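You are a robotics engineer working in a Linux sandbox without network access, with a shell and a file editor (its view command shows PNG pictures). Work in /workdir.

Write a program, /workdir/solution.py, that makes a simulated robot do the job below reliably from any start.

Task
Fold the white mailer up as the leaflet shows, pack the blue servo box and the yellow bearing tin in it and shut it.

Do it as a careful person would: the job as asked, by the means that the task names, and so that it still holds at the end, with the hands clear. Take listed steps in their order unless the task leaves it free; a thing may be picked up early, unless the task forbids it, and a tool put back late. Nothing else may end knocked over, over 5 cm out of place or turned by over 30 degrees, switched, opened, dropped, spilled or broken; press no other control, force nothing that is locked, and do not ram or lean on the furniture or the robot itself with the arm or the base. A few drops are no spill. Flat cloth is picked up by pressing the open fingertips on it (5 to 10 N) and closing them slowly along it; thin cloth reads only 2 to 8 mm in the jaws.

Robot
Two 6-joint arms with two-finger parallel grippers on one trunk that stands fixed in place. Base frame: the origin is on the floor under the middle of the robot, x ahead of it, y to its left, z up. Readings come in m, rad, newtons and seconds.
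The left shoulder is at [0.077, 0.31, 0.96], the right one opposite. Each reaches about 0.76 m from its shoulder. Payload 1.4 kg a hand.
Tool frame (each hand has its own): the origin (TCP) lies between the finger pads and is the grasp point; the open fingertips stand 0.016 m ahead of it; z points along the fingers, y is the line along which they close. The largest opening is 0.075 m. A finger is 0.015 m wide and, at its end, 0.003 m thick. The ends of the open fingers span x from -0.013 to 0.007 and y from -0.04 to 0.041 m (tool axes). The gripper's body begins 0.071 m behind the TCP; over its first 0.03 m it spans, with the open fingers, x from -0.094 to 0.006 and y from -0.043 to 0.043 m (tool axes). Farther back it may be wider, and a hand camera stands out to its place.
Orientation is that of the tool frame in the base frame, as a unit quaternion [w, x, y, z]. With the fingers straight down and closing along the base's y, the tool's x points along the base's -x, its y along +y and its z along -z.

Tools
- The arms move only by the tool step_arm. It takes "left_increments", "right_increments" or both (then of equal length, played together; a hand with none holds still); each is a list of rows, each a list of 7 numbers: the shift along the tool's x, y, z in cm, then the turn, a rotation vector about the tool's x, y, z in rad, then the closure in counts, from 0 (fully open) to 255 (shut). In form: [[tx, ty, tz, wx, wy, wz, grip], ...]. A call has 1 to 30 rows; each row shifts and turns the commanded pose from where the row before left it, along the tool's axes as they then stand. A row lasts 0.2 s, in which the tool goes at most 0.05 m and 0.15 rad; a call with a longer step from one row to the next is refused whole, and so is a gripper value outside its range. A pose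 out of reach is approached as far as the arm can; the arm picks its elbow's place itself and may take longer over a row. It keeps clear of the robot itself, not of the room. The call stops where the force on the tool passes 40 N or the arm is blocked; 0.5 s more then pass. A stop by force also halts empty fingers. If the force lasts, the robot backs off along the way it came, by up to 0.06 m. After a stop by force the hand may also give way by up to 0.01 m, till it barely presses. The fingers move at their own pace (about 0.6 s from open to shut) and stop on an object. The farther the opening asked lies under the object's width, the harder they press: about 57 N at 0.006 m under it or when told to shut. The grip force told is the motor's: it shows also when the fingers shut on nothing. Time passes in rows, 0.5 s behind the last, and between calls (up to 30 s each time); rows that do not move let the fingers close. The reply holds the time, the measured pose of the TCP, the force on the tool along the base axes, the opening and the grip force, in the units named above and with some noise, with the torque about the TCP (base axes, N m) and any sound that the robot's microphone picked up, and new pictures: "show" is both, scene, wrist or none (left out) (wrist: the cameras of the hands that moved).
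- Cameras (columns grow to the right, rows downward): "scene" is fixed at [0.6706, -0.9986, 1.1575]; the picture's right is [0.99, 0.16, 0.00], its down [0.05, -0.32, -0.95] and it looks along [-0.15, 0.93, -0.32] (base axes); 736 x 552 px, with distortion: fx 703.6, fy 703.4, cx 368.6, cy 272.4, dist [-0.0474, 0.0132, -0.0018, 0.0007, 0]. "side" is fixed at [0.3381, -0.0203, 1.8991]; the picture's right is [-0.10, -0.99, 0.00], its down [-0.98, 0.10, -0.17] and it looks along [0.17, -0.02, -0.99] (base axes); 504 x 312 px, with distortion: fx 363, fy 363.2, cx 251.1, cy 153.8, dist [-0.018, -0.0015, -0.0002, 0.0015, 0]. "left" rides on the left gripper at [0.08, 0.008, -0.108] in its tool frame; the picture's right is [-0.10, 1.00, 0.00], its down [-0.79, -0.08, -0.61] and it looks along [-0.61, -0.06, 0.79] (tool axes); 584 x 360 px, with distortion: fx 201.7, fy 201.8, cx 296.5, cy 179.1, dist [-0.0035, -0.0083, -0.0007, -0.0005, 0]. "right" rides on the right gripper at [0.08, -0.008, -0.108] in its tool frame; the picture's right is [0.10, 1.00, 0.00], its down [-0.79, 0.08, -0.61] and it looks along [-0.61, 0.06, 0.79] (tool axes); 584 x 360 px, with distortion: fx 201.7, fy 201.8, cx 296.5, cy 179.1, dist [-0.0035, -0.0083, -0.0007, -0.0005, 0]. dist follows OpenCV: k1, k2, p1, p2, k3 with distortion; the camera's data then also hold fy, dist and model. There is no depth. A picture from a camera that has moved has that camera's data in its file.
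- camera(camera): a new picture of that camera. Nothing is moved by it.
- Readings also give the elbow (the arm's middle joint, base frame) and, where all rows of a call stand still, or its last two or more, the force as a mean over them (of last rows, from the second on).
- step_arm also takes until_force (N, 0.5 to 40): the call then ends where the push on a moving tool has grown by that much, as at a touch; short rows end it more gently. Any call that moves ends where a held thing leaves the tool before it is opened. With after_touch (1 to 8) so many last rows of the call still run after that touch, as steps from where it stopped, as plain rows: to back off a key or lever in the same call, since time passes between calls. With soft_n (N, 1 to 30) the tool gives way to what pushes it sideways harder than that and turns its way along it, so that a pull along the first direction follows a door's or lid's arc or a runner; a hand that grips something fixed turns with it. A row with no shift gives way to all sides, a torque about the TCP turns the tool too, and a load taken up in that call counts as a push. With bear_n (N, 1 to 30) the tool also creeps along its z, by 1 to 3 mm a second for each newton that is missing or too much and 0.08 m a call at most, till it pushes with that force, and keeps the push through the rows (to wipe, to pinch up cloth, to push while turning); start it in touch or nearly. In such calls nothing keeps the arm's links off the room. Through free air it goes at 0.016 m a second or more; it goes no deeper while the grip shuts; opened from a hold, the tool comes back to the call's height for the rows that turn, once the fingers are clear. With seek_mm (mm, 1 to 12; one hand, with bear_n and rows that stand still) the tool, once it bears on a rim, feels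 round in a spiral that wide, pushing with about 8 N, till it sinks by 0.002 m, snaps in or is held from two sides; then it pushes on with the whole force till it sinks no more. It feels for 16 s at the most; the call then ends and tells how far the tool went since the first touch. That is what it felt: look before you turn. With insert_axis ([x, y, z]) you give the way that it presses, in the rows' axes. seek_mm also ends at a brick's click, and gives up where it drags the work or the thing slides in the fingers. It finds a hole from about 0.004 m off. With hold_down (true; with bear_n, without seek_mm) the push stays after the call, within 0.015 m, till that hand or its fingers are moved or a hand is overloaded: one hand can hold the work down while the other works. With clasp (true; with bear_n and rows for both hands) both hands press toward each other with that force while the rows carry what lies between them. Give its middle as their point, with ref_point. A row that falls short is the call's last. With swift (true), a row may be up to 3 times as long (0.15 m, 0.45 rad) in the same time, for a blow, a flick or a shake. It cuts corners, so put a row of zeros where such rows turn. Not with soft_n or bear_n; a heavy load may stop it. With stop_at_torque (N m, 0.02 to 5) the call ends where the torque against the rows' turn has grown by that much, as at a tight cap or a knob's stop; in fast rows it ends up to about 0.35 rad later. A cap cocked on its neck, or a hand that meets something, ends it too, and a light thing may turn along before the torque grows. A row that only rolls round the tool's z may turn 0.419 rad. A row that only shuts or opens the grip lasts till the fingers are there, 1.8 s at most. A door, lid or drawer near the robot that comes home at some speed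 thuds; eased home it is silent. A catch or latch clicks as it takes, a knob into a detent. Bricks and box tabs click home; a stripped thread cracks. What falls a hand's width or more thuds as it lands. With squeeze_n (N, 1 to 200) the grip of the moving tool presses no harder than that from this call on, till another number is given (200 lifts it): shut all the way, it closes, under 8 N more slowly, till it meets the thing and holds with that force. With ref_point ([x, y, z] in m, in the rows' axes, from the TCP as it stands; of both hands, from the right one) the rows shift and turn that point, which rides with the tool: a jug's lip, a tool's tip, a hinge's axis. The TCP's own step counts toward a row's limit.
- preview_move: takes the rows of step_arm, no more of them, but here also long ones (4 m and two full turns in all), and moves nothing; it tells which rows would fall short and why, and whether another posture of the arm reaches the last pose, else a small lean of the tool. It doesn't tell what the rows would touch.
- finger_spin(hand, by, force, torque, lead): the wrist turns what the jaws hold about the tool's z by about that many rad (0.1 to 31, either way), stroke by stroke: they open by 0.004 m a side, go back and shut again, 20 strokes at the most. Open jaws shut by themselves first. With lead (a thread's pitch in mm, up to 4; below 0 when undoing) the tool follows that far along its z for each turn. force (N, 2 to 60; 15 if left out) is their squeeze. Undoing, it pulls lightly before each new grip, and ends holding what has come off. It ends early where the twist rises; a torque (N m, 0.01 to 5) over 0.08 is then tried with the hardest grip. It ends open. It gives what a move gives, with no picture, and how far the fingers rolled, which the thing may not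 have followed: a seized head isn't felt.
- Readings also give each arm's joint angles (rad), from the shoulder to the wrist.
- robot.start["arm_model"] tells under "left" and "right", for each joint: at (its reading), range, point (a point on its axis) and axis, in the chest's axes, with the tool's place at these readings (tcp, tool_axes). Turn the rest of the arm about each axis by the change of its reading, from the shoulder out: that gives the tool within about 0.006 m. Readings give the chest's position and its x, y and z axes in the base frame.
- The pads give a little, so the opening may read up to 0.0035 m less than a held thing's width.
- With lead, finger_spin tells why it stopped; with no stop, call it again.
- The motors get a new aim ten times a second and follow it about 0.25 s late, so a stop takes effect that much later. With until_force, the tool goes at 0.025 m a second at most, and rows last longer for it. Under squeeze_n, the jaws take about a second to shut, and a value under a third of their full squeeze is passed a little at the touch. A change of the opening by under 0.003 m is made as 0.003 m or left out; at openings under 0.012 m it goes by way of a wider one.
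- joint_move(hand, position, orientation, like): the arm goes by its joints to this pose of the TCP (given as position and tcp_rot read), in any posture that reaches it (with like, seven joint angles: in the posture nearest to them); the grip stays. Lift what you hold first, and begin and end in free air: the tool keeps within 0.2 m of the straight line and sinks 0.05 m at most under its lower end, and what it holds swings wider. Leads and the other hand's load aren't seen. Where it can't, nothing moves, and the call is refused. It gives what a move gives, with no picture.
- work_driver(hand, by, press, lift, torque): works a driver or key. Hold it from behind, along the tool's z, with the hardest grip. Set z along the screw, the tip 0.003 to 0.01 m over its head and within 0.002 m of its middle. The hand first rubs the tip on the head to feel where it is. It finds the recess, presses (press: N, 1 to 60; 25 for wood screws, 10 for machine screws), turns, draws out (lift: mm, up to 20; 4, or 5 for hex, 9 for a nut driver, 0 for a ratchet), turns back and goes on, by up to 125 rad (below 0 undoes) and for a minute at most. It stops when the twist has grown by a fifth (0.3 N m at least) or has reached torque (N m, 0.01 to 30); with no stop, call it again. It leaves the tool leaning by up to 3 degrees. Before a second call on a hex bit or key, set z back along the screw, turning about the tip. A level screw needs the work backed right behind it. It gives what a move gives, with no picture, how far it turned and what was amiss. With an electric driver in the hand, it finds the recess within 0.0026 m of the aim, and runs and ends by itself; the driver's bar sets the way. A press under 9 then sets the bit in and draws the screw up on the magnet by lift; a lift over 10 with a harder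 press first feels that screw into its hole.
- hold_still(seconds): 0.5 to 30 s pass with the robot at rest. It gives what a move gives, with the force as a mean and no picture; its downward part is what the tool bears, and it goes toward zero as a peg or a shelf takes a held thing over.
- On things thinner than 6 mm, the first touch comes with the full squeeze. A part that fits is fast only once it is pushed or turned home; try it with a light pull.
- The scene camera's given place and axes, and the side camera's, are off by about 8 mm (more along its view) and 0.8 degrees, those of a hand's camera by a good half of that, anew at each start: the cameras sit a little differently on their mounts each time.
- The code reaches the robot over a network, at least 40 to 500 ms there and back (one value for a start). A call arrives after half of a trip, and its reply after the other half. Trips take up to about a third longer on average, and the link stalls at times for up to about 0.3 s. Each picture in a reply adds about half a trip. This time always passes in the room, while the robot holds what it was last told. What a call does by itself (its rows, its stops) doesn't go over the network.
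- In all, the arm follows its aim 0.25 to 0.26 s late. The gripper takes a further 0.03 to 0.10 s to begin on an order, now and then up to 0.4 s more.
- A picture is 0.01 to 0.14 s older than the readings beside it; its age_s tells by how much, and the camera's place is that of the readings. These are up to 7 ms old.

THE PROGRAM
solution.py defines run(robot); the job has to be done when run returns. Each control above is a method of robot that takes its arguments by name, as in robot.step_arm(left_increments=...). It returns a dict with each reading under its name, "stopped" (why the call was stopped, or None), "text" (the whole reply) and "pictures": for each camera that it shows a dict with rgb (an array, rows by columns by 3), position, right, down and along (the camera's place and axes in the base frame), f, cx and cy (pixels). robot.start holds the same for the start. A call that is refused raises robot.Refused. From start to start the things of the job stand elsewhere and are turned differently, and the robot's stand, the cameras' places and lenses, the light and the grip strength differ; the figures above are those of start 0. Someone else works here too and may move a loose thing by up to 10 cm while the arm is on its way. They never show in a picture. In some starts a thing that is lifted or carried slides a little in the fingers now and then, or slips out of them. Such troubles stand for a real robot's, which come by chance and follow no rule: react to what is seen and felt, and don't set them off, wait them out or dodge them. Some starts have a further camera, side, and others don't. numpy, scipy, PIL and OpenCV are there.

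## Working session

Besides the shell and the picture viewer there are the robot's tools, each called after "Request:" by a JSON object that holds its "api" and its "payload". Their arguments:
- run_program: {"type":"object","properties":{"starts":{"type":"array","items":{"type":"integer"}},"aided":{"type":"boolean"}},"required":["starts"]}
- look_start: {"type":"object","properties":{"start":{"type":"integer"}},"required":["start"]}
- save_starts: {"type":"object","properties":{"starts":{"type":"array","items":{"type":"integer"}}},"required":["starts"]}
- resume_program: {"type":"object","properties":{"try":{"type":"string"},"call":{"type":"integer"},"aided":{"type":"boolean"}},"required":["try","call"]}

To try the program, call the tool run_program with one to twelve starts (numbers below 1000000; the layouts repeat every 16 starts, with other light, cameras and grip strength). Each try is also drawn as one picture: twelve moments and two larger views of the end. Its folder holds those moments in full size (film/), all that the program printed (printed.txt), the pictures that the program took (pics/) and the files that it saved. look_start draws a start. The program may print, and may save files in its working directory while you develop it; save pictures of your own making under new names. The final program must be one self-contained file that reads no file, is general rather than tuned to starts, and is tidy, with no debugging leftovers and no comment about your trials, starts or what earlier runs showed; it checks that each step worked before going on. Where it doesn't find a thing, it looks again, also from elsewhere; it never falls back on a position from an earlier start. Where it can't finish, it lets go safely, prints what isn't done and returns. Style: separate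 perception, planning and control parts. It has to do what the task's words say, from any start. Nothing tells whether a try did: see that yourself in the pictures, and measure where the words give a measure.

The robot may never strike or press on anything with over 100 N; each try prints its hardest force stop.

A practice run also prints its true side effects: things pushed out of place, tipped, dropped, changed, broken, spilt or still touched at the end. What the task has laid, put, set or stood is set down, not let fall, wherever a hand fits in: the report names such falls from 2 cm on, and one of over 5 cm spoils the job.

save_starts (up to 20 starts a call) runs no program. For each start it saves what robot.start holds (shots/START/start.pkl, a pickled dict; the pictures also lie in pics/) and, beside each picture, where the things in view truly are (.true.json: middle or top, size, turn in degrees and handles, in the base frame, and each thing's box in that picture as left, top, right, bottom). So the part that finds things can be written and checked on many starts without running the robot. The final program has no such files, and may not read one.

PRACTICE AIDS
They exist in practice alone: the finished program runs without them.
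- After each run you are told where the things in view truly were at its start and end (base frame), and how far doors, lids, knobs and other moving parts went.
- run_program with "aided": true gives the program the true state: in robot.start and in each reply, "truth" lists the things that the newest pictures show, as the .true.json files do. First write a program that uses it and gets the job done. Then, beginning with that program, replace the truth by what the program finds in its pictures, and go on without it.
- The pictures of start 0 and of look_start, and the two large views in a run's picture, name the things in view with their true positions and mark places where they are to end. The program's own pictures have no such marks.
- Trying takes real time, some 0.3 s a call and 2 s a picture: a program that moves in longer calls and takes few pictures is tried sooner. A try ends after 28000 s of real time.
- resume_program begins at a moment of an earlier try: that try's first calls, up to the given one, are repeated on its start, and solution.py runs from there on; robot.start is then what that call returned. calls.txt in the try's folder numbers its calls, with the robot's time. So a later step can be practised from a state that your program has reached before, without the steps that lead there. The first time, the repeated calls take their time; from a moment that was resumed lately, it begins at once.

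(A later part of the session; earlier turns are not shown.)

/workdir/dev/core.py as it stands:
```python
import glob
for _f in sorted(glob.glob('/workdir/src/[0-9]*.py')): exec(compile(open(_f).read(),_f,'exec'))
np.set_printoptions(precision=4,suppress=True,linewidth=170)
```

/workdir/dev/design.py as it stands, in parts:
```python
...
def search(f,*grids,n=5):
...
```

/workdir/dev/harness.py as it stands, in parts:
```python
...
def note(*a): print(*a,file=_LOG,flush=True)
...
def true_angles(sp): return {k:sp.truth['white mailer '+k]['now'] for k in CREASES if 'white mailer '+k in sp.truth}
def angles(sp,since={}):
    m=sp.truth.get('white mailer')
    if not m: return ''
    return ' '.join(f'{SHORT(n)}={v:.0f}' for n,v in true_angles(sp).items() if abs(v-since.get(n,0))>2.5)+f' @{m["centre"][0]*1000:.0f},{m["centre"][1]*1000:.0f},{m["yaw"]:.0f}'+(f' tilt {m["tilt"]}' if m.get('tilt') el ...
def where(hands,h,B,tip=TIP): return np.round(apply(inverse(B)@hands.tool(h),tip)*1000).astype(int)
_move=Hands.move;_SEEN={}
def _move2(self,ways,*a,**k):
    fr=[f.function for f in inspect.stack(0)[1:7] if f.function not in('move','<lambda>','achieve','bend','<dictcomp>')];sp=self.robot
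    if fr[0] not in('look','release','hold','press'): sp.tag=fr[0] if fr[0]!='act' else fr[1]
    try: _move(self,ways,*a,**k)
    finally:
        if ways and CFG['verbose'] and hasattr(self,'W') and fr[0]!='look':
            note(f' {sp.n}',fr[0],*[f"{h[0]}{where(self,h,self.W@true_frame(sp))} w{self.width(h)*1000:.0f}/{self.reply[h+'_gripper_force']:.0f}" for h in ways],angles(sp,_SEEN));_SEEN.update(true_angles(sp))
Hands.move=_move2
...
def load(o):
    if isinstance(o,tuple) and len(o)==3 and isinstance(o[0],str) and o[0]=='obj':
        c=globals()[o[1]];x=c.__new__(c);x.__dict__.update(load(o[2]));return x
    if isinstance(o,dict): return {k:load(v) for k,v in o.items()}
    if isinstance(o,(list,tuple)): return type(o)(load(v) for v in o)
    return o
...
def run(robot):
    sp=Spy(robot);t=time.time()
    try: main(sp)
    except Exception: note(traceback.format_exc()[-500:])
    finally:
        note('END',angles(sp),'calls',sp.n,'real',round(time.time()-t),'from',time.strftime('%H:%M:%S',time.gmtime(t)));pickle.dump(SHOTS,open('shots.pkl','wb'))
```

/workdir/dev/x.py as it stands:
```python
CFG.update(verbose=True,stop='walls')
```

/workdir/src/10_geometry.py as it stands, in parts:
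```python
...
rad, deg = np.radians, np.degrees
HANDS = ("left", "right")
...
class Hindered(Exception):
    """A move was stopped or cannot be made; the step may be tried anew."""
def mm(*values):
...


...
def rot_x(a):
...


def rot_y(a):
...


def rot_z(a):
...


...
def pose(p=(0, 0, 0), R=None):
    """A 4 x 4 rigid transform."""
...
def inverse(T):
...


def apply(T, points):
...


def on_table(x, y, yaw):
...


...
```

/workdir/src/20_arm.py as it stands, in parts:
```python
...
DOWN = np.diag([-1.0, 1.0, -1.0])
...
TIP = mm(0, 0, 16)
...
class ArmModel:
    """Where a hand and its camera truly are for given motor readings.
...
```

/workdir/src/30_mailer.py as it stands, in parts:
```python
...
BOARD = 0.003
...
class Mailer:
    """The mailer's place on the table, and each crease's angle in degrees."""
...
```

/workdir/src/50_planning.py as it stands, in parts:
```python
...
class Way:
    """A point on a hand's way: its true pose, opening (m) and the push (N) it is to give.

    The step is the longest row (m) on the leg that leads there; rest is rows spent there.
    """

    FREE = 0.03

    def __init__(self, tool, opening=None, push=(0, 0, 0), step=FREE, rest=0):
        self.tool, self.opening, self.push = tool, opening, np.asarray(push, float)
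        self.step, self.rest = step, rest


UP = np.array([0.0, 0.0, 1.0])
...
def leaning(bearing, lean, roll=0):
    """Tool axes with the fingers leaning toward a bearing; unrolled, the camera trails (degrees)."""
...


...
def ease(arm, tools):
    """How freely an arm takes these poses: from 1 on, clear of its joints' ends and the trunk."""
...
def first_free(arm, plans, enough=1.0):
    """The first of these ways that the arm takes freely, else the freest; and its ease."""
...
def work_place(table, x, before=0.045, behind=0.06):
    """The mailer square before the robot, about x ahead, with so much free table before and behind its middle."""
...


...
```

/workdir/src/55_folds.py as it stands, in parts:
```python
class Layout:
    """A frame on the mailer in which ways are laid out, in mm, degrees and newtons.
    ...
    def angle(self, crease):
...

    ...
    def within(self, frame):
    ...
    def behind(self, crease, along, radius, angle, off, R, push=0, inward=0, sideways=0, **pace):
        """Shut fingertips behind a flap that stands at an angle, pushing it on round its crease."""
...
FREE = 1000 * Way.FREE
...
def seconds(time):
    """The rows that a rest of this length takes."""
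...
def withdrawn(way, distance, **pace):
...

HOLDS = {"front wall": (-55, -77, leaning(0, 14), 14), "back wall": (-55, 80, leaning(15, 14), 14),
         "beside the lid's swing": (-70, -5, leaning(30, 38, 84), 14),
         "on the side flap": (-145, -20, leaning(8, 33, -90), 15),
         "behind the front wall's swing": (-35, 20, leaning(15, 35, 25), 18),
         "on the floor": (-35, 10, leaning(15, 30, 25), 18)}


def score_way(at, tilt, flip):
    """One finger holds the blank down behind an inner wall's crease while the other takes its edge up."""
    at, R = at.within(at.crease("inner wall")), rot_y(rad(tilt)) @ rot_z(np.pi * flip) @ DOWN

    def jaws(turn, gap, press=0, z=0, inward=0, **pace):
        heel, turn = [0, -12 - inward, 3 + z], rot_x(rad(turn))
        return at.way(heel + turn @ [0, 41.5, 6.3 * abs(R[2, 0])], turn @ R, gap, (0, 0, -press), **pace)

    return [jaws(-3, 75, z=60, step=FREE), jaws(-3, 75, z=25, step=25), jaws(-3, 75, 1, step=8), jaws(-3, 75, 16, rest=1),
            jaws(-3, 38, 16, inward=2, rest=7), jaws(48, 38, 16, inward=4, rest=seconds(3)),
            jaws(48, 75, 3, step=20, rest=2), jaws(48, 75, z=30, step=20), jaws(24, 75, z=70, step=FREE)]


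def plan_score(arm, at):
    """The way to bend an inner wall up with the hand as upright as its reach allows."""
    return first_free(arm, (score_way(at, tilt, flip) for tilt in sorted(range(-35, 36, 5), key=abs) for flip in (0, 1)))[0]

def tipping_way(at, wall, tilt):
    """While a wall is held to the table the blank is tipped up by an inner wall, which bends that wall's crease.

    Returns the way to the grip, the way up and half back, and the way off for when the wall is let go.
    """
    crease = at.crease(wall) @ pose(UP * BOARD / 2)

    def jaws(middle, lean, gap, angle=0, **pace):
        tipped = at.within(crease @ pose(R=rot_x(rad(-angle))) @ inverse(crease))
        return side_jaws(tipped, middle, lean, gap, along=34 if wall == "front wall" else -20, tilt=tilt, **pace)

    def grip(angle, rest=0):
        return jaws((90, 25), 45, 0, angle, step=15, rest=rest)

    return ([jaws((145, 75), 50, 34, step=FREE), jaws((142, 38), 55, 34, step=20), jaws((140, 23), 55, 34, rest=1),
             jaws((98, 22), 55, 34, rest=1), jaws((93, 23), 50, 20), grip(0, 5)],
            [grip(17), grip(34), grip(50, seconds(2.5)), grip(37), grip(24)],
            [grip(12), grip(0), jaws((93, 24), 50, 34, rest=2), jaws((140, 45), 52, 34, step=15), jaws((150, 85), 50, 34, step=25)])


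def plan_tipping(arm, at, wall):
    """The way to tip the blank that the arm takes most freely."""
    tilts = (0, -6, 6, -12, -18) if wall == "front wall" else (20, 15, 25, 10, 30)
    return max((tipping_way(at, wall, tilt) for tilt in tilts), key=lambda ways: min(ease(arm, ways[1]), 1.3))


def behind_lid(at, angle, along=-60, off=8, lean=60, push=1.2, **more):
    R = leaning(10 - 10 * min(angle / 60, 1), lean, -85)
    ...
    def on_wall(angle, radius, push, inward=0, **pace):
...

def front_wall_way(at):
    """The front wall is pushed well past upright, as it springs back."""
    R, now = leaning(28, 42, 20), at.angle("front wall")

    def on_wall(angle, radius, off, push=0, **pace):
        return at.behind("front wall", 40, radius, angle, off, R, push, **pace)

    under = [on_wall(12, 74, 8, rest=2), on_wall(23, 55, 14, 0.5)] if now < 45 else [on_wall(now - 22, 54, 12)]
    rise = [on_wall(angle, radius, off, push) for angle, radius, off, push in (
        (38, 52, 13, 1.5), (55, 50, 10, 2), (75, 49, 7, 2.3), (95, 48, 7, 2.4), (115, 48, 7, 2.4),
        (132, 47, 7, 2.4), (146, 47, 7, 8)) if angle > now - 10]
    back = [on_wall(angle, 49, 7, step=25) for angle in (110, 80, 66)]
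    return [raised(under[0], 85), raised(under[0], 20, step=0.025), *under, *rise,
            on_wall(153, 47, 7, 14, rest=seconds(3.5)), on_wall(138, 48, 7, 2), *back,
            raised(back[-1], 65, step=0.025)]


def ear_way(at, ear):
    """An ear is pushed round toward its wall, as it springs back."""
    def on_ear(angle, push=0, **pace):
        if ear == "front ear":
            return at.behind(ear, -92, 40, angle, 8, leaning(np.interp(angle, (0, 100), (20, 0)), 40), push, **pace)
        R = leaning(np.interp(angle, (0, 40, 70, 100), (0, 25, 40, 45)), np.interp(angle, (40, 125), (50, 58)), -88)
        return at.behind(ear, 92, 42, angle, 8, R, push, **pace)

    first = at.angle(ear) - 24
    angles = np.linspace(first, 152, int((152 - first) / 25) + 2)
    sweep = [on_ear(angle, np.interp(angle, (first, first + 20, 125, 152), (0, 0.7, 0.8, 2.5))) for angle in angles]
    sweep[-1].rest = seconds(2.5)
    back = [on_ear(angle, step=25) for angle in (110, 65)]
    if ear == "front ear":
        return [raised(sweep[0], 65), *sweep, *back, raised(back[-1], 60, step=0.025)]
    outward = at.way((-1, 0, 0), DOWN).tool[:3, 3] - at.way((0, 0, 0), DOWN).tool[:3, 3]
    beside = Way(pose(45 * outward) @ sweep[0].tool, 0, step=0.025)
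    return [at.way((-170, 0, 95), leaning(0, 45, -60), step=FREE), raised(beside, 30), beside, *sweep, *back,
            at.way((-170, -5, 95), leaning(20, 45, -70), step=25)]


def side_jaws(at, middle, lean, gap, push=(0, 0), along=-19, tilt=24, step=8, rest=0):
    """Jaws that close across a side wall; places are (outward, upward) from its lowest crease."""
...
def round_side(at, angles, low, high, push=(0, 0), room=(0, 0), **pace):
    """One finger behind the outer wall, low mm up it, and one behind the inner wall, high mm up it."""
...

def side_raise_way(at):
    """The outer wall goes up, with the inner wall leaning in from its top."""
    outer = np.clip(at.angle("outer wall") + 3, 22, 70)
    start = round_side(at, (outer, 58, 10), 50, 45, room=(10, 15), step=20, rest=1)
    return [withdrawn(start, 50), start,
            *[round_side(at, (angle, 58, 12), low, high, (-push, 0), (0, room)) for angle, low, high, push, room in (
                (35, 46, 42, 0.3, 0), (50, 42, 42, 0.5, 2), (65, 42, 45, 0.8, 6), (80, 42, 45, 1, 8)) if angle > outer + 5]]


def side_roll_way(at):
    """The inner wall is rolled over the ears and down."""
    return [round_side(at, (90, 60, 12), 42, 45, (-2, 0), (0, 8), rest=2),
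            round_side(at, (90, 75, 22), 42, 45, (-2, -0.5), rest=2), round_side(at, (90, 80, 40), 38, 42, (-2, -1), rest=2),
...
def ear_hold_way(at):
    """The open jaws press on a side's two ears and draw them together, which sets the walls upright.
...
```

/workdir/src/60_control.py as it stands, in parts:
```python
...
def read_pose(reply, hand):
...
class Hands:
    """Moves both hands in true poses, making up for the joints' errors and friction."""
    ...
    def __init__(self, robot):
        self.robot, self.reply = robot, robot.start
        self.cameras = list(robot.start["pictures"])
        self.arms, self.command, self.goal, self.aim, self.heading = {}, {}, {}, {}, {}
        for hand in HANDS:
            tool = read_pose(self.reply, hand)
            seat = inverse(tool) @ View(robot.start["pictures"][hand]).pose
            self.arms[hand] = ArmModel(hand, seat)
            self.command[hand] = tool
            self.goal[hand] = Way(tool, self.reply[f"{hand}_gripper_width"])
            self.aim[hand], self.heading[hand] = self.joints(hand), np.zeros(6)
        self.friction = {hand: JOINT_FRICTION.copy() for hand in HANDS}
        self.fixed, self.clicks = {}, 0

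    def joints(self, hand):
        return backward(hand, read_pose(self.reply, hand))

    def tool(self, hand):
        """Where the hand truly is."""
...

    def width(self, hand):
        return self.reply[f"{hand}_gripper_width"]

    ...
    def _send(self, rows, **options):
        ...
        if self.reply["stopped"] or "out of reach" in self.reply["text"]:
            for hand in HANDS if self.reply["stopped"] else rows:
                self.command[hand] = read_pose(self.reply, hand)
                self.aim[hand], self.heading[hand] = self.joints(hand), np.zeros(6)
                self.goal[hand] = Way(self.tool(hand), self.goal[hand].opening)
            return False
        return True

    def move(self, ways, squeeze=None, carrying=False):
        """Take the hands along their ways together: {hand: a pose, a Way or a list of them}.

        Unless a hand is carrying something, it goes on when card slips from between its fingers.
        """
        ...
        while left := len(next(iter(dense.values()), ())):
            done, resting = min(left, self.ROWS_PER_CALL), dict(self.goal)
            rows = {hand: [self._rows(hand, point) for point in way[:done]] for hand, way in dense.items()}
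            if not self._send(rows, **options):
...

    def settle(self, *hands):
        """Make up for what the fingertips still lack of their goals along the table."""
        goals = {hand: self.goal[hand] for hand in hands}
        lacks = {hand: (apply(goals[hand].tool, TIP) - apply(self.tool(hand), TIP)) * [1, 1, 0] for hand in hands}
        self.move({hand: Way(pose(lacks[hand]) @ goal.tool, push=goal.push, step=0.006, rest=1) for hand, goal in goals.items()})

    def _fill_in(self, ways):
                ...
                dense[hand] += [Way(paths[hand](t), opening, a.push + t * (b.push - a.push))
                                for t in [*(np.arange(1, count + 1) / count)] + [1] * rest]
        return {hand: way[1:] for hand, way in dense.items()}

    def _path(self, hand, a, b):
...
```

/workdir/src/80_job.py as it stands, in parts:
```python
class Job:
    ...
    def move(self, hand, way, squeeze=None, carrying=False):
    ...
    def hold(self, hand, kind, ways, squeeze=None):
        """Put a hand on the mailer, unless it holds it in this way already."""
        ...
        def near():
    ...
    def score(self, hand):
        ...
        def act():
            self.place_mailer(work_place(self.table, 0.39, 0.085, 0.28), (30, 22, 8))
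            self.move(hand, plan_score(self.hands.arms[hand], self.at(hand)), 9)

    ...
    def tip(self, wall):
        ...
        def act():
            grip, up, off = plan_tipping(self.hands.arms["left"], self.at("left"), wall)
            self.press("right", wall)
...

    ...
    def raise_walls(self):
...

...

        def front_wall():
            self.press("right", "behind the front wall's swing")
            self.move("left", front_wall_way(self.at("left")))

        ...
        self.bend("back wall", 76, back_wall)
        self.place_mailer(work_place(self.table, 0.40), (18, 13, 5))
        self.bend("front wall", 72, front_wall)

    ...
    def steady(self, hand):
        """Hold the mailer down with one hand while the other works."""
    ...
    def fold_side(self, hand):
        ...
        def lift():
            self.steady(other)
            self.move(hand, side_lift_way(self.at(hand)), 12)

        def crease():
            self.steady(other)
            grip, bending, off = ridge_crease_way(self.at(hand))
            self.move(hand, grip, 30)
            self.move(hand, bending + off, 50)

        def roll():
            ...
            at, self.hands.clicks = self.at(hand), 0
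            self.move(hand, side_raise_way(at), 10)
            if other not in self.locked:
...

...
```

```bash
cd /workdir/dev; cat design.py | head -72; cat > t.py <<'E'
from design import *
import core
seat=pose(mm(80,0,-108));arm=ArmModel('left',seat)
def tipw(at,wall,tilt,angle,along):
    crease=at.crease(wall)@pose(UP*BOARD/2)
    out=[]
    for a in np.linspace(0,angle,5):
        t=at.within(crease@pose(R=rot_x(rad(-a)))@inverse(crease));out.append(side_jaws(t,(90,25),45,0,along=along,tilt=tilt))
    return out
for x in(.31,.37,.39,.41,.44):
    at=Layout(Mailer(on_table(x,0,rad(-90))),'left')
    print(x,[(a,max((round(ease(arm,tipw(at,'front wall',t,a,34)),1),t) for t in range(-36,13,6))) for a in(50,58,66,74)])
    print('  fw',[(b,l,round(ease(arm,[at.behind('front wall',40,r,th,o,leaning(b,l,20)) for th,r,o in((12,74,8),(23,55,14),(55,50,10))]),1)) for b,l in((28,42),(35,42),(45,42),(55,42),(70,35),(90,30),(35,50),(45,50))])
E
python3 t.py
```

```text
"""offline clearance checks"""
from core import *
from scipy.spatial import cKDTree
def _ring(x0,x1,y0,y1,s,d=5):
    nx,ny=max(2,int(abs(x1-x0)/d)+1),max(2,int(abs(y1-y0)/d)+1)
    X,Y=np.linspace(x0,x1,nx),np.linspace(y0,y1,ny)
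    return [(x,y,s) for x in X for y in(y0,y1)]+[(x,y,s) for x in(x0,x1) for y in Y]
_S=[0,10,25,50,66,75];_X=[-6,-13,-26,-52,-94,-94];_T=[4,5,9,20,25,25]
FINGER=np.array([p for s in np.arange(0,76,3) for p in _ring(np.interp(s,_S,_X),6.5,0,np.interp(s,_S,_T),s,4)],float)
BODY=[p for s in(70,77,85,92,100) for p in _ring(-94,8,-48,48,s,7)]+[(x,y,s) for s in(70,100) for x in range(-90,8,10) for y in range(-40,41,10)]
BODY+=[(-44+30*np.cos(a),30*np.sin(a),s) for s in range(100,215,9) for a in np.arange(0,6.28,.3)]
BODY+=[p for s in(112,120,128,137,145) for p in _ring(72,105,-20,20,s,7)]+[p for s in(122,138) for p in _ring(-15,72,-10,10,s,7)]
BODY=np.array(BODY,float)
def _tool(P): return np.c_[P[:,0],P[:,1],16-P[:,2]]/1000
def cloud(hand,T,w):
    "world points, distance from the tip"
    F=np.vstack([FINGER*[1,s,1]+[0,s*w*500,0] for s in(1,-1)]);P=np.vstack([F,BODY]);out=[apply(T,_tool(P))];s=[P[:,2]]
    q=backward(hand,T);_,pts,ax=arm_chain(hand,q)
    out5=ax[4]*-SIDE[hand]
    for a,b,r in((pts[4]+0.03*out5,pts[4]+0.10*out5,.034),(pts[4]+0.06*out5,pts[3],.034),(pts[3],pts[2],.036)):
        u=unit(b-a);v=unit(np.cross(u,[.3,.2,1]));c=np.array([a+t*(b-a)+r*(np.cos(k)*v+np.sin(k)*np.cross(u,v)) for t in np.linspace(0,1,int(np.linalg.norm(b-a)/.015)+2) for k in np.arange(0,6.28,.5)])
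        out.append(c);s.append(np.full(len(c),300))
    return np.vstack(out),np.concatenate(s),joint_room(q)
def panel_dist(P,name,T):
    L=apply(inverse(T),P)*1000;O=np.array(PANELS[name][3],float);A=O;Bv=np.roll(O,-1,0)-O
    d=L[:,None,:2]-A;t=np.clip((d*Bv).sum(2)/((Bv**2).sum(1)+1e-9),0,1);e=np.linalg.norm(d-t[...,None]*Bv,axis=2).min(1)
    cross=((A[:,1]>L[:,None,1])!=(A[:,1]+Bv[:,1]>L[:,None,1]))&(L[:,None,0]<A[:,0]+Bv[:,0]*(L[:,None,1]-A[:,1])/(Bv[:,1]+1e-12))
    e[cross.sum(1)%2==1]=0
    return np.hypot(e,np.abs(L[:,2]-1.5))-1.5
def clearance(B,ang,tools,contact=(),tip=14):
    """tools {hand:(T,opening)}; contact: names that the fingertips may touch. Returns {what:mm}"""
    poses=panel_poses(ang);out={};C={}
    for h,(T,w) in tools.items():
        P,s,room=cloud(h,T,w);C[h]=P;out[h[0]+':reach']=deg(room)*3
        out[h[0]+':table']=(P[s>tip,2].min()-TABLE_Z)*1000
        out[h[0]+':shelf']=np.maximum(P[:,0]-0.16,np.maximum(P[:,2]-0.9,0.8-P[:,2])).min()*1000
        for n in PANELS:
            Tn=B@poses[n];O=np.array(PANELS[n][3]);c=apply(Tn,np.r_[O.mean(0),0]/1000)
            m=np.linalg.norm(P-c,axis=1)<np.linalg.norm(O-O.mean(0),axis=1).max()/1000+0.03
            if n in contact: m&=s>tip
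            if m.any(): out[h[0]+':'+n]=panel_dist(P[m],n,Tn).min()+(4 if n in contact else 0)
    if len(C)==2: out['hands']=cKDTree(C['left']).query(C['right'],distance_upper_bound=0.06)[0].min()*1000-12
    return out
def worst(c,n=3,below=12): return ', '.join(f'{k} {v:.0f}' for k,v in sorted(c.items(),key=lambda kv:kv[1])[:n] if v<below)
def draw(B,ang,tools,size=420,span=0.62):
    poses=panel_poses(ang);ims=[]
    for (u,v),c in(((0,1),(0,.04)),((0,2),(0,.2)),((1,2),(.04,.2))):
        im=np.full((size,size,3),255,np.uint8);px=lambda P:np.c_[size/2+(P[:,u]-c[0])*size/span,size/2-(P[:,v]-c[1])*size/span].astype(np.int32)
        for h,(T,w) in tools.items():
            p=px(apply(inverse(B),cloud(h,T,w)[0]));p=p[((p>=0)&(p<size)).all(1)];im[p[:,1],p[:,0]]=(255,0,0) if h=='left' else (0,130,0)
        for n in PANELS: O=np.array(PANELS[n][3])/1000;cv2.polylines(im,[px(apply(poses[n],np.c_[O,np.full(len(O),.0015)]))],True,(0,0,0),1)
        ims.append(im)
    return np.hstack(ims)

def tilted(toward,t): return np.array([np.cos(rad(toward))*np.sin(rad(t)),np.sin(rad(toward))*np.sin(rad(t)),-np.cos(rad(t))])
def att(toward,t,roll=0):
    "fingers lean t toward the bearing; roll 0: camera side underneath (behind), +-90: camera level"
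    return rot_z(rad(toward))@rot_y(-rad(t))@DOWN@rot_z(rad(roll))
def at(B,p,R,tip=TIP): return B@pose(mm(*p)-R@tip,R)
def P_(x,y=0,yaw=-90): return on_table(x,y,rad(yaw))
def search(f,*grids,n=5):
    import itertools
    out=[]
    for g in itertools.product(*grids):
        c={}
        for d in f(*g):
            for k,v in d.items(): c[k]=min(c.get(k,99),v)
            if min(c.values())<-15: break
        out.append((min(c.values()),g,worst(c,4,25)))
    for o in sorted(out,key=lambda o:-o[0])[:n]: print(round(o[0]),o[1],o[2])
def polar(along,r,th,off=0): return np.array([along,r*np.cos(rad(th))+off*np.sin(rad(th)),1.5+r*np.sin(rad(th))-off*np.cos(rad(th))])
def cp(name,ang,along,r,th,off): return apply(crease_frame(name,ang),polar(along,r,th,off)/1000)*1000
0.31 [(50, (np.float64(0.6), -30)), (58, (np.float64(0.1), -36)), (66, (np.float64(-0.1), 6)), (74, (np.float64(-0.0), -30))]
  fw [(28, 42, np.float64(-2.3)), (35, 42, np.float64(-2.7)), (45, 42, np.float64(-3.7)), (55, 42, np.float64(-4.6)), (70, 35, np.float64(-4.7)), (90, 30, np.float64(-4.5)), (35, 50, np.float64(-2.8)), (45, 50, np.float64(-3.8))]
0.37 [(50, (np.float64(2.2), -18)), (58, (np.float64(1.5), -18)), (66, (np.float64(1.1), -24)), (74, (np.float64(0.5), -18))]
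  fw [(28, 42, np.float64(-0.1)), (35, 42, np.float64(-0.5)), (45, 42, np.float64(-1.3)), (55, 42, np.float64(-2.2)), (70, 35, np.float64(-3.0)), (90, 30, np.float64(-3.3)), (35, 50, np.float64(-0.9)), (45, 50, np.float64(-1.4))]
0.39 [(50, (np.float64(2.8), -18)), (58, (np.float64(2.3), -18)), (66, (np.float64(1.7), -18)), (74, (np.float64(1.3), -18))]
  fw [(28, 42, np.float64(0.3)), (35, 42, np.float64(0.3)), (45, 42, np.float64(-0.5)), (55, 42, np.float64(-1.4)), (70, 35, np.float64(-2.2)), (90, 30, np.float64(-2.6)), (35, 50, np.float64(-0.6)), (45, 50, np.float64(-0.6))]
0.41 [(50, (np.float64(3.5), -12)), (58, (np.float64(2.9), -12)), (66, (np.float64(2.4), -6)), (74, (np.float64(2.0), -12))]
  fw [(28, 42, np.float64(1.0)), (35, 42, np.float64(0.5)), (45, 42, np.float64(0.3)), (55, 42, np.float64(-0.6)), (70, 35, np.float64(-1.4)), (90, 30, np.float64(-1.8)), (35, 50, np.float64(0.0)), (45, 50, np.float64(-0.6))]
0.44 [(50, (np.float64(4.5), -6)), (58, (np.float64(4.0), -6)), (66, (np.float64(3.6), -6)), (74, (np.float64(2.6), -6))]
  fw [(28, 42, np.float64(2.2)), (35, 42, np.float64(1.7)), (45, 42, np.float64(1.1)), (55, 42, np.float64(0.6)), (70, 35, np.float64(-0.2)), (90, 30, np.float64(-0.6)), (35, 50, np.float64(1.2)), (45, 50, np.float64(0.5))]
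```

```bash
cd /workdir; cat > /tmp/ed.py <<'E'
import re,sys
def sub(f,a,b,n=1):
    p='/workdir/src/'+f if '/' not in f else f;s=open(p).read()
    assert s.count(a)>=1,(f,a[:60]);assert n!=1 or s.count(a)==1,('multi',f,a[:60]);open(p,'w').write(s.replace(a,b))
def fn(f,name,new):
    "replace a top-level def/class or a method"
    p='/workdir/src/'+f if '/' not in f else f;s=open(p).read()
    m=re.search(r'^( *)(def|class) '+name+r'\b',s,re.M);ind=m[1];i=m.start()
    e=re.compile(r'\n+(?= {0,%d}\S)'%len(ind)).search(s,m.end());j=e.start() if e else len(s.rstrip('\n'))
    new=new.strip('\n')
    open(p,'w').write(s[:i]+new+s[j:] if new else s[:i]+s[(e.end() if e else len(s)):])
E
cp /tmp/ed.py dev/ed.py; cd dev; python3 - <<'E'
from ed import *
F='55_folds.py'
fn(F,'score_way','''
def score_way(at, tilt, flip):
    """One finger is drawn up to an inner wall's edge and takes it up, while the other holds the blank down."""
    at, R = at.within(at.crease("inner wall")), rot_y(rad(tilt)) @ rot_z(np.pi * flip) @ DOWN

    def jaws(turn, gap, push=(0, 0), out=0, z=0, **pace):
        heel, turn = [0, out - 25.5, z + max(3, -1.38 * turn)], rot_x(rad(turn))
        return at.way(heel + turn @ [0, 41.5, 6.3 * abs(R[2, 0])], turn @ R, gap, (0, *push), **pace)

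    return [jaws(-8, 75, out=15, z=60, step=FREE), jaws(-8, 75, out=15, z=25, step=25),
            jaws(-8, 75, (0, -1.5), 15, step=8, rest=1), jaws(-8, 75, (-1.2, -1.2), step=4, rest=2),
            jaws(-2.3, 75, (-0.5, -3), step=4), jaws(-1.5, 75, (0, -16), rest=2), jaws(-1.5, 45, (0, -16), rest=5),
            jaws(7, 45, (0, -16), step=6), jaws(48, 45, (0, -16), rest=seconds(3)),
            jaws(48, 75, (0, -3), step=20, rest=2), jaws(48, 75, z=30, step=20), jaws(24, 75, z=70, step=FREE)]
''')
sub(F,'def tipping_way(at, wall, tilt):','def tipping_way(at, wall, tilt, peak):')
sub(F,'[grip(17), grip(34), grip(50, seconds(2.5)), grip(37), grip(24)]','[grip(peak / 3), grip(peak / 1.5), grip(peak, seconds(2.5)), grip(0.75 * peak), grip(peak / 2)]')
sub(F,'[grip(12), grip(0), jaws','[grip(peak / 4), grip(0), jaws')
fn(F,'plan_tipping','''
def plan_tipping(arm, at, wall):
    """The way to tip the blank farthest that the arm takes freely."""
    peaks, tilts = ((66, 58, 50), range(0, -31, -6)) if wall == "front wall" else ((50,), (20, 15, 25, 10, 30))
    return max((tipping_way(at, wall, tilt, peak) for peak in peaks for tilt in tilts),
               key=lambda ways: min(ease(arm, ways[1]), 1.2))
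''')
sub(F,'"front wall": (-55, -77, leaning(0, 14), 14)','"front wall": (-55, -78, leaning(35, 17, 35), 14)')
sub(F,'(-35, 20, leaning(15, 35, 25), 18)','(-35, 20, leaning(15, 35, 25), 16)')
sub(F,'(-35, 10, leaning(15, 30, 25), 18)','(-35, 10, leaning(15, 30, 25), 16)')
sub(F,'def front_wall_way(at):','def front_wall_way(at, bearing):')
sub(F,'R, now = leaning(28, 42, 20), at.angle("front wall")','R, now = leaning(bearing, 42, bearing - 8), at.angle("front wall")')
sub(F,'''    under = [on_wall(12, 74, 8, rest=2), on_wall(23, 55, 14, 0.5)] if now < 45 else [on_wall(now - 22, 54, 12)]
''','''    under = [on_wall(12, 74, 8, rest=2), on_wall(max(now, 23), 54, 15, 0.7, rest=1)] if now < 45 else [on_wall(now - 22, 54, 12)]
''')
sub(F,'''(132, 47, 7, 2.4), (146, 47, 7, 8)) if angle > now - 10]''','''(132, 47, 7, 2.4), (146, 47, 7, 8)) if angle > now + 5]
    rise[1].slack = 0.015''')
sub(F,'''def ear_way(at, ear):''','''def plan_front_wall(arm, at):
    """The way with the finger as far under the front wall as the robot's trunk allows."""
    return first_free(arm, (front_wall_way(at, bearing) for bearing in (45, 39, 33, 27)), 0.8)[0]


def ear_way(at, ear):''')
fn(F,'side_raise_way','''
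def side_raise_way(at):
    """The outer wall goes up, with the inner wall leaning in from its top."""
    now = np.array([at.angle(crease) for crease in ("outer wall", "wall top", "inner wall")])
    start = round_side(at, now, 50, 42, room=(10, 16), step=15, rest=1)
    way = [withdrawn(start, 55), start]
    for outer in np.arange(80, now[0] + 4, -15)[::-1]:
        bent = np.minimum((outer - now[0]) / 30, 1)
        angles = [outer, *(now[1:] + bent * (np.maximum(now[1:], (58, 12)) - now[1:]))]
        way.append(round_side(at, angles, 43, 43, (-outer / 80, 0), (0, max(outer - 40, 0) / 5)))
    return way
''')
sub('50_planning.py','''    The step is the longest row (m) on the leg that leads there; rest is rows spent there.
    """''','''    The step is the longest row (m) on the leg that leads there and rest is rows spent there.
    With a slack (m), the hand goes on only if it has come that near.
    """''')
sub('50_planning.py','step=FREE, rest=0):\n        self.tool','step=FREE, rest=0, slack=None):\n        self.tool')
sub('50_planning.py','self.step, self.rest = step, rest','self.step, self.rest, self.slack = step, rest, slack')
C='60_control.py'
sub(C,'''            done, resting = min(left, self.ROWS_PER_CALL), dict(self.goal)
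''','''            checks = [k + 1 for way in dense.values() for k, point in enumerate(way) if point.slack]
            done, resting = min(left, self.ROWS_PER_CALL, *checks), dict(self.goal)
''')
sub(C,'''                         for hand in HANDS}
            dense, options''','''                         for hand in HANDS}
            for hand in rows:
                if np.linalg.norm(self.lack(hand)) > (self.goal[hand].slack or 0.035):
                    self._yield(hand)
                    raise Hindered(f"the {hand} hand was held back")
            dense, options''')
sub(C,'''                self.command[hand] = read_pose(self.reply, hand)
                self.aim[hand], self.heading[hand] = self.joints(hand), np.zeros(6)
                self.goal[hand] = Way(self.tool(hand), self.goal[hand].opening)
            return False
        return True
''','''                self.command[hand] = read_pose(self.reply, hand)
                self._yield(hand)
            return False
        return True

    def _yield(self, hand):
        """Let the hand's next way begin where it is."""
        self.aim[hand], self.heading[hand] = self.joints(hand), np.zeros(6)
        self.goal[hand] = Way(self.tool(hand), self.goal[hand].opening)
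''')
sub(C,'''    def width(self, hand):''','''    def lack(self, hand):
        """The way from the fingertips to their goal."""
        return apply(self.goal[hand].tool, TIP) - apply(self.tool(hand), TIP)

    def width(self, hand):''')
fn(C,'settle','''
    def settle(self, *hands):
        """Make up for what the fingertips still lack of their goals along the table."""
        self.move({hand: Way(pose(self.lack(hand) * [1, 1, 0]) @ self.goal[hand].tool, push=self.goal[hand].push, step=0.006, rest=1)
                   for hand in hands})
''')
sub(C,'''+ [1] * rest]
''','''+ [1] * rest]
                dense[hand][-1].slack = b.slack if b is not a else None
''')
J='80_job.py'
sub(J,'front_wall_way(self.at("left"))','plan_front_wall(self.hands.arms["left"], self.at("left"))')
sub(J,'work_place(self.table, 0.40), (18, 13, 5)','work_place(self.table, 0.41), (18, 13, 5)')
sub(J,'self.at(hand)), 9)','self.at(hand)), 8)')
sub('/workdir/dev/harness.py',"x=c.__new__(c);x.__dict__.update(load(o[2]));return x","x=c.__new__(c);x.__dict__.update(slack=None) if c is Way else 0;x.__dict__.update(load(o[2]));return x")
E
cd ..; echo "CFG.update(verbose=True,stop='left')" > dev/x.py; dev/mk dev/x.py; grep -n "def side_jaws" -A3 src/55_folds.py
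```

```text
202:def side_jaws(at, middle, lean, gap, push=(0, 0), along=-19, tilt=24, step=8, rest=0):
203-    """Jaws that close across a side wall; places are (outward, upward) from its lowest crease."""
204-    R = rot_x(rad(-lean)) @ rot_y(rad(-tilt)) @ DOWN
205-    return at.within(at.crease("outer wall")).way((along, *middle), R, gap, (0, *push), step, rest)
```

Request:
{"api": "resume_program", "payload": {"try": "078_start1", "call": 199, "aided": true}}

```text
start 1: the program ran to its end; ended at 746 s after 78 calls; force stops 1, the hardest at 40 N; side effects: none; picture: runs/085_start1/film.png
truly, at the start (base frame, m): white mailer middle [0.379, -0.068, 0.741], turned -93.0 degrees; blue servo box middle [0.455, 0.297, 0.75], turned -53.0 degrees; white mailer inside top [0.383, -0.068, 0.743], turned -93.0 degrees; yellow bearing tin middle [0.441, -0.378, 0.748], turned 55.0 degrees; white mailer left front ear middle [0.301, 0.056, 0.741], turned to -0.0 degrees (shut 90.0, open 0.0); white mailer left outer wall middle [0.386, 0.06, 0.741], turned to -0.0 degrees (shut 90.0, open 0.0); white mailer left wall top middle [0.387, 0.093, 0.741], turned to 0.0 degrees (shut 90.0, open 0.0); white mailer left inner wall middle [0.389, 0.125, 0.741], turned to 0.0 degrees (shut 90.0, open 0.0); white mailer front wall middle [0.293, -0.063, 0.741], turned to 0.0 degrees (shut 90.0, open 0.0); white mailer left back ear middle [0.47, 0.047, 0.741], turned to 0.0 degrees (shut 90.0, open 0.0); white mailer back wall middle [0.465, -0.073, 0.741], turned to -0.0 degrees (shut 90.0, open 0.0); white mailer right front ear middle [0.287, -0.183, 0.741], turned to -0.0 degrees (shut 90.0, open 0.0); white mailer right inner wall middle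 [0.368, -0.261, 0.741], turned to 0.0 degrees (shut 90.0, open 0.0); white mailer right outer wall middle [0.371, -0.196, 0.741], turned to -0.0 degrees (shut 90.0, open 0.0); white mailer left lid wing middle [0.556, 0.031, 0.741], turned to 0.0 degrees (shut 90.0, open 0.0); white mailer right wall top middle [0.37, -0.229, 0.741], turned to 0.0 degrees (shut 90.0, open 0.0)
truly, at the end (base frame, m): white mailer middle [0.4, 0.052, 0.741], turned -99.0 degrees; blue servo box middle [0.445, 0.424, 0.75], turned 19.0 degrees; white mailer inside top [0.404, 0.052, 0.743], turned -99.0 degrees; yellow bearing tin middle [0.44, -0.411, 0.748], turned 119.0 degrees; white mailer right wall top middle [0.38, -0.08, 0.791], turned to 47.1 degrees (shut 90.0, open 0.0); white mailer left lid wing middle [0.479, 0.149, 0.856], turned to 20.2 degrees (shut 90.0, open 0.0); white mailer right lid wing middle [0.453, -0.066, 0.855], turned to 0.2 degrees (shut 90.0, open 0.0); white mailer right inner wall middle [0.384, -0.052, 0.801], turned to 69.0 degrees (shut 90.0, open 0.0); white mailer left inner wall middle [0.43, 0.241, 0.754], turned to 23.9 degrees (shut 90.0, open 0.0); white mailer left front ear middle [0.381, 0.156, 0.773], turned to 78.7 degrees (shut 90.0, open 0.0); white mailer left wall top middle [0.425, 0.211, 0.742], turned to -0.2 degrees (shut 90.0, open 0.0); white mailer right outer wall middle [0.382, -0.063, 0.765], turned to 51.9 degrees (shut 90.0, open 0.0); white mailer right front ear middle [0.351, -0.037, 0.773], turned to 88.6 degrees (shut 90.0, open 0.0); white mailer left outer wall middle [0.42, 0.179, 0.742], turned to 0.7 degrees (shut 90.0, open 0.0); white mailer left back ear middle [0.451, 0.146, 0.772], turned to 76.7 degrees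 (shut 90.0, open 0.0); white mailer right back ear middle [0.42, -0.05, 0.772], turned to 81.9 degrees (shut 90.0, open 0.0)
truly, parts that move: white mailer left front ear turns from 90 (shut) to 0 (open) degrees: -0 at the start, -12.7 to 114.7 on the way, 78.7 at the end; white mailer left outer wall turns from 90 (shut) to 0 (open) degrees: -0 at the start, -0.1 to 2.8 on the way, 0.7 at the end; white mailer left wall top turns from 90 (shut) to 0 (open) degrees: 0 at the start, -0.2 to 4 on the way, -0.2 at the end; white mailer left inner wall turns from 90 (shut) to 0 (open) degrees: 0 at the start, -0.4 to 49.6 on the way, 23.9 at the end; white mailer front wall turns from 90 (shut) to 0 (open) degrees: 0 at the start, 0 to 92.5 on the way, 82.7 at the end; white mailer left back ear turns from 90 (shut) to 0 (open) degrees: 0 at the start, -25 to 143.2 on the way, 76.7 at the end; white mailer back wall turns from 90 (shut) to 0 (open) degrees: -0 at the start, -0.1 to 147.4 on the way, 83.5 at the end; white mailer right front ear turns from 90 (shut) to 0 (open) degrees: -0 at the start, -12.7 to 104.4 on the way, 88.6 at the end
While locking the right side wall: the right hand was held back.
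```

```bash
cd /workdir; dev/lg 1 170
```

```text
#### 085_start1
resumed /workdir/runs/078_start1/ck_ears.pkl 0.0009
 201 lift r[225 -20 86] w11/0 ROW=32 @392,11,-90
LOOK 205 lift: ROW=32 @392,11,-90
 207 crease r[159 -36 6] w3/30 ROW=-0 RWT=65 RIW=11 @392,11,-90
 209 crease r[166 -46 102] w35/0 ROW=11 RWT=50 RIW=25 @392,11,-90
LOOK 213 crease: ROW=11 RWT=50 @392,11,-90
 214 roll r[91 -18 62] w61/1 ROW=74 RWT=60 RIW=29 @392,11,-90
 216 hold l[-65 -11 62] w72/0 ROW=48 RWT=66 @397,41,-94
 217 roll l[-65 -3 57] w33/0 FW=92 BW=76 LFE=82 @397,41,-94
 218 roll r[82 -14 55] w40/9 BW=80 RBE=122 ROW=90 RWT=29 RIW=80 @397,41,-94
 219 back_off r[98 -42 151] w60/0 RWT=57 RIW=49 @397,41,-94
 220 back_off l[-67 -6 131] w60/0 FW=77 BW=68 LFE=87 RBE=82 ROW=47 RWT=50 RIW=40 @394,41,-93
LOOK 225 back_off: FW=77 BW=68 ROW=47 RIW=40 @394,41,-93
 226 hold l[-38 8 10] w0/14 @394,41,-93
 227 roll r[86 -20 62] w58/0 RBE=85 ROW=79 @395,41,-93
 229 hold l[-82 -9 62] w72/0 RBE=82 ROW=62 RWT=58 RIW=45 @398,55,-96
 230 roll l[-81 -10 60] w39/0 FW=92 LFE=82 @399,55,-96
 232 roll r[89 -11 26] w29/1 RBE=89 ROW=89 RWT=50 RIW=105 @401,55,-97
 233 roll r[95 -13 24] w9/58 RWT=56 RIW=124 @402,54,-96
 234 roll r[92 -13 30] w15/4 RWT=49 RIW=121 @401,53,-97 tilt 1
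 235 roll r[95 -11 31] w12/6 RWT=53 @400,53,-97 tilt 2
 236 roll r[95 -13 11] w10/25 RWT=59 @398,52,-98
 237 roll r[96 -13 10] w9/51 @399,51,-98
 238 roll r[95 -15 28] w15/1 RIW=117 @399,50,-97 tilt 2
 239 roll r[95 -13 29] w10/27 @399,47,-97 tilt 3
 240 roll r[95 -14 20] w9/22 @398,47,-97
 241 roll r[95 -15 20] w9/58 @399,47,-97
 242 roll r[95 -15 28] w15/0 RIW=112 @399,47,-97 tilt 1
 243 roll r[96 -14 29] w10/8 RIW=116 @399,47,-96 tilt 2
 244 roll r[94 -15 18] w10/9 @399,46,-97
 245 roll r[97 -18 96] w45/0 RIW=97 @399,46,-97
 246 release l[-179 -39 138] w6/0 FW=83 BW=82 LFE=76 RBE=82 ROW=52 RWT=47 RIW=68 @396,48,-96
LOOK 251 roll: FW=83 BW=82 LFE=76 ROW=52 RWT=47 RIW=68 @396,48,-96
 252 hold l[-35 8 10] w0/7 @396,48,-96
 253 roll r[84 -18 53] w49/0 BW=87 RBE=122 ROW=82 @396,48,-96
 255 hold l[-91 -8 62] w71/0 LLW=16 RBE=112 ROW=79 @400,53,-98
 256 roll l[-89 -19 60] w32/2 FW=92 LLW=20 RBE=88 @402,53,-99
 258 roll r[91 -19 15] w28/0 LFE=78 ROW=89 RWT=56 RIW=107 @403,53,-99
 259 roll r[96 -20 14] w8/58 RWT=63 RIW=117 @403,53,-98
 260 roll r[95 -22 28] w15/0 RIW=112 @404,53,-98 tilt 1
 261 roll r[95 -21 29] w9/10 RIW=115 @404,52,-98 tilt 1
 262 roll r[94 -20 24] w9/32 @403,52,-99
 263 roll r[95 -20 23] w9/31 @403,52,-99
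 264 roll r[95 -20 27] w15/0 RIW=109 @403,52,-99
 265 roll r[96 -19 28] w9/7 RIW=113 @403,52,-99
 266 roll r[94 -19 18] w10/8 @403,52,-99
 267 roll r[95 -20 17] w9/55 @403,52,-99
 268 roll r[95 -20 28] w15/0 RIW=108 @403,52,-99
 269 roll r[96 -20 29] w10/7 RIW=112 @404,52,-99 tilt 1
 270 roll r[94 -20 16] w10/7 @403,52,-99
 271 roll r[97 -21 97] w45/0 RIW=94 @402,51,-99
 272 release l[-183 -39 139] w9/0 FW=83 LFE=79 RBE=82 ROW=52 RWT=47 RIW=69 @400,52,-99
LOOK 277 roll: LFE=79 LLW=20 @400,52,-99
lambda>
 ("right", lambda: self.fold_side("right")), ("left", second_side), ("pack", pack), ("shut", self.shut)]
 ~~~~~~~~~~~~~~^^^^^^^^^
 File "solution.py", line 1659, in fold_side
 self.achieve(f"locking the {hand} side wall", lambda: hand in self.locked, roll)
 ~~~~~~~~~~~~^^^^^^^^^^^^^^^^^^^^^^^^^^^^^^^^^^^^^^^^^^^^^^^^^^^^^^^^^^^^^^^^^^^^
 File "solution.py", line 1510, in achieve
 raise Unfinished(goal)
<run_path>.Unfinished: locking the right side wall

END FW=83 BW=84 LFE=79 LBE=77 LLW=20 LIW=24 RFE=89 RBE=82 ROW=52 RWT=47 RIW=69 @400,52,-99 calls 277 real 197 from 18:00:35
```

```bash
cd /workdir/dev; python3 - <<'E'
from ed import *
J='80_job.py'
sub(J,'''            self.steady(other)
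            at, self.hands.clicks = self.at(hand), 0
            self.move(hand, side_raise_way(at), 10)
            if other not in self.locked:
                ways = ear_hold_way(self.at(other))
                self.hold(other, "ears", ways, 10)
                self.move(other, ways[1])
''','''            at, self.hands.clicks, on_ears = self.at(hand), 0, ear_hold_way(self.at(other))
            if other in self.locked:
                self.steady(other)
            else:
                self.hold(other, "ears", on_ears, 10)
            self.move(hand, side_raise_way(at), 10)
            if other not in self.locked:
                self.move(other, on_ears[1])
''')
sub('/workdir/dev/harness.py',"if abs(v-since.get(n,0))>2.5)","if abs(v-since.get(n,0))>2.5 or since is _SEEN and abs(v-_SHOWN.get(n,0))>1.5 and not _SHOWN.update({n:v}))")
sub('/workdir/dev/harness.py',"_move=Hands.move;_SEEN={}","_move=Hands.move;_SEEN={};_SHOWN=_SEEN")
sub('/workdir/dev/harness.py',"if abs(v-since.get(n,0))>2.5 or since is _SEEN and abs(v-_SHOWN.get(n,0))>1.5 and not _SHOWN.update({n:v}))","if abs(v-since.get(n,0))>2.5 and not(since is _SEEN and _SEEN.update({n:v})))")
sub('/workdir/dev/harness.py',"angles(sp,_SEEN));_SEEN.update(true_angles(sp))","angles(sp,_SEEN))")
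sub('/workdir/dev/harness.py',";_SHOWN=_SEEN","")
sub('/workdir/dev/harness.py',"note(traceback.format_exc()[-500:])","note(traceback.format_exc()[-(90 if isinstance(e,Unfinished) else 500):])")
sub('/workdir/dev/harness.py',"except Exception:","except Exception as e:")
E
cd ..; echo "CFG.update(verbose=True)" > dev/x.py; dev/mk dev/x.py
```

```text
(no output)
```

Request:
{"api": "resume_program", "payload": {"try": "078_start1", "call": 199, "aided": true}}

```text
start 1: the program ran to its end; ended at 723 s after 74 calls; force stops 0; side effects: none; picture: runs/086_start1/film.png
truly, at the start (base frame, m): white mailer middle [0.379, -0.068, 0.741], turned -93.0 degrees; blue servo box middle [0.455, 0.297, 0.75], turned -53.0 degrees; white mailer inside top [0.383, -0.068, 0.743], turned -93.0 degrees; yellow bearing tin middle [0.441, -0.378, 0.748], turned 55.0 degrees; white mailer left front ear middle [0.301, 0.056, 0.741], turned to -0.0 degrees (shut 90.0, open 0.0); white mailer left outer wall middle [0.386, 0.06, 0.741], turned to -0.0 degrees (shut 90.0, open 0.0); white mailer left wall top middle [0.387, 0.093, 0.741], turned to 0.0 degrees (shut 90.0, open 0.0); white mailer left inner wall middle [0.389, 0.125, 0.741], turned to 0.0 degrees (shut 90.0, open 0.0); white mailer front wall middle [0.293, -0.063, 0.741], turned to 0.0 degrees (shut 90.0, open 0.0); white mailer left back ear middle [0.47, 0.047, 0.741], turned to 0.0 degrees (shut 90.0, open 0.0); white mailer back wall middle [0.465, -0.073, 0.741], turned to -0.0 degrees (shut 90.0, open 0.0); white mailer right front ear middle [0.287, -0.183, 0.741], turned to -0.0 degrees (shut 90.0, open 0.0); white mailer right inner wall middle [0.368, -0.261, 0.741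], turned to 0.0 degrees (shut 90.0, open 0.0); white mailer right outer wall middle [0.371, -0.196, 0.741], turned to -0.0 degrees (shut 90.0, open 0.0); white mailer left lid wing middle [0.556, 0.031, 0.741], turned to 0.0 degrees (shut 90.0, open 0.0); white mailer right wall top middle [0.37, -0.229, 0.741], turned to 0.0 degrees (shut 90.0, open 0.0)
truly, at the end (base frame, m): white mailer middle [0.41, 0.009, 0.741], turned -99.0 degrees; blue servo box middle [0.445, 0.424, 0.75], turned 19.0 degrees; white mailer inside top [0.414, 0.008, 0.743], turned -99.0 degrees; yellow bearing tin middle [0.44, -0.411, 0.748], turned 119.0 degrees; white mailer right wall top middle [0.389, -0.125, 0.791], turned to 33.2 degrees (shut 90.0, open 0.0); white mailer right inner wall middle [0.393, -0.099, 0.806], turned to 72.6 degrees (shut 90.0, open 0.0); white mailer left inner wall middle [0.439, 0.197, 0.754], turned to 23.9 degrees (shut 90.0, open 0.0); white mailer left lid wing middle [0.512, 0.102, 0.852], turned to 16.7 degrees (shut 90.0, open 0.0); white mailer right lid wing middle [0.485, -0.113, 0.85], turned to -1.3 degrees (shut 90.0, open 0.0); white mailer left front ear middle [0.38, 0.113, 0.777], turned to 83.1 degrees (shut 90.0, open 0.0); white mailer right outer wall middle [0.392, -0.106, 0.765], turned to 51.5 degrees (shut 90.0, open 0.0); white mailer left wall top middle [0.435, 0.168, 0.742], turned to -0.2 degrees (shut 90.0, open 0.0); white mailer right front ear middle [0.351, -0.08, 0.777], turned to 86.0 degrees (shut 90.0, open 0.0); white mailer left back ear middle [0.468, 0.104, 0.776], turned to 72.7 degrees (shut 90.0, open 0.0); white mailer left outer wall middle [0.43, 0.135, 0.742], turned to 0.5 degrees (shut 90.0, open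 0.0); white mailer right back ear middle [0.436, -0.095, 0.776], turned to 81.9 degrees (shut 90.0, open 0.0)
truly, parts that move: white mailer left front ear turns from 90 (shut) to 0 (open) degrees: -0 at the start, -0 to 110.8 on the way, 83.1 at the end; white mailer left outer wall turns from 90 (shut) to 0 (open) degrees: -0 at the start, -0 to 5 on the way, 0.5 at the end; white mailer left wall top turns from 90 (shut) to 0 (open) degrees: 0 at the start, -0.2 to 0 on the way, -0.2 at the end; white mailer left inner wall turns from 90 (shut) to 0 (open) degrees: 0 at the start, 0 to 24.1 on the way, 23.9 at the end; white mailer front wall turns from 90 (shut) to 0 (open) degrees: 0 at the start, 0 to 83.4 on the way, 66.3 at the end; white mailer left back ear turns from 90 (shut) to 0 (open) degrees: 0 at the start, 0 to 88.3 on the way, 72.7 at the end; white mailer back wall turns from 90 (shut) to 0 (open) degrees: -0 at the start, -0 to 91.8 on the way, 71.6 at the end; white mailer right front ear turns from 90 (shut) to 0 (open) degrees: -0 at the start, -0 to 118.6 on the way, 86 at the end
While locking the right side wall: the right hand was held back.
```

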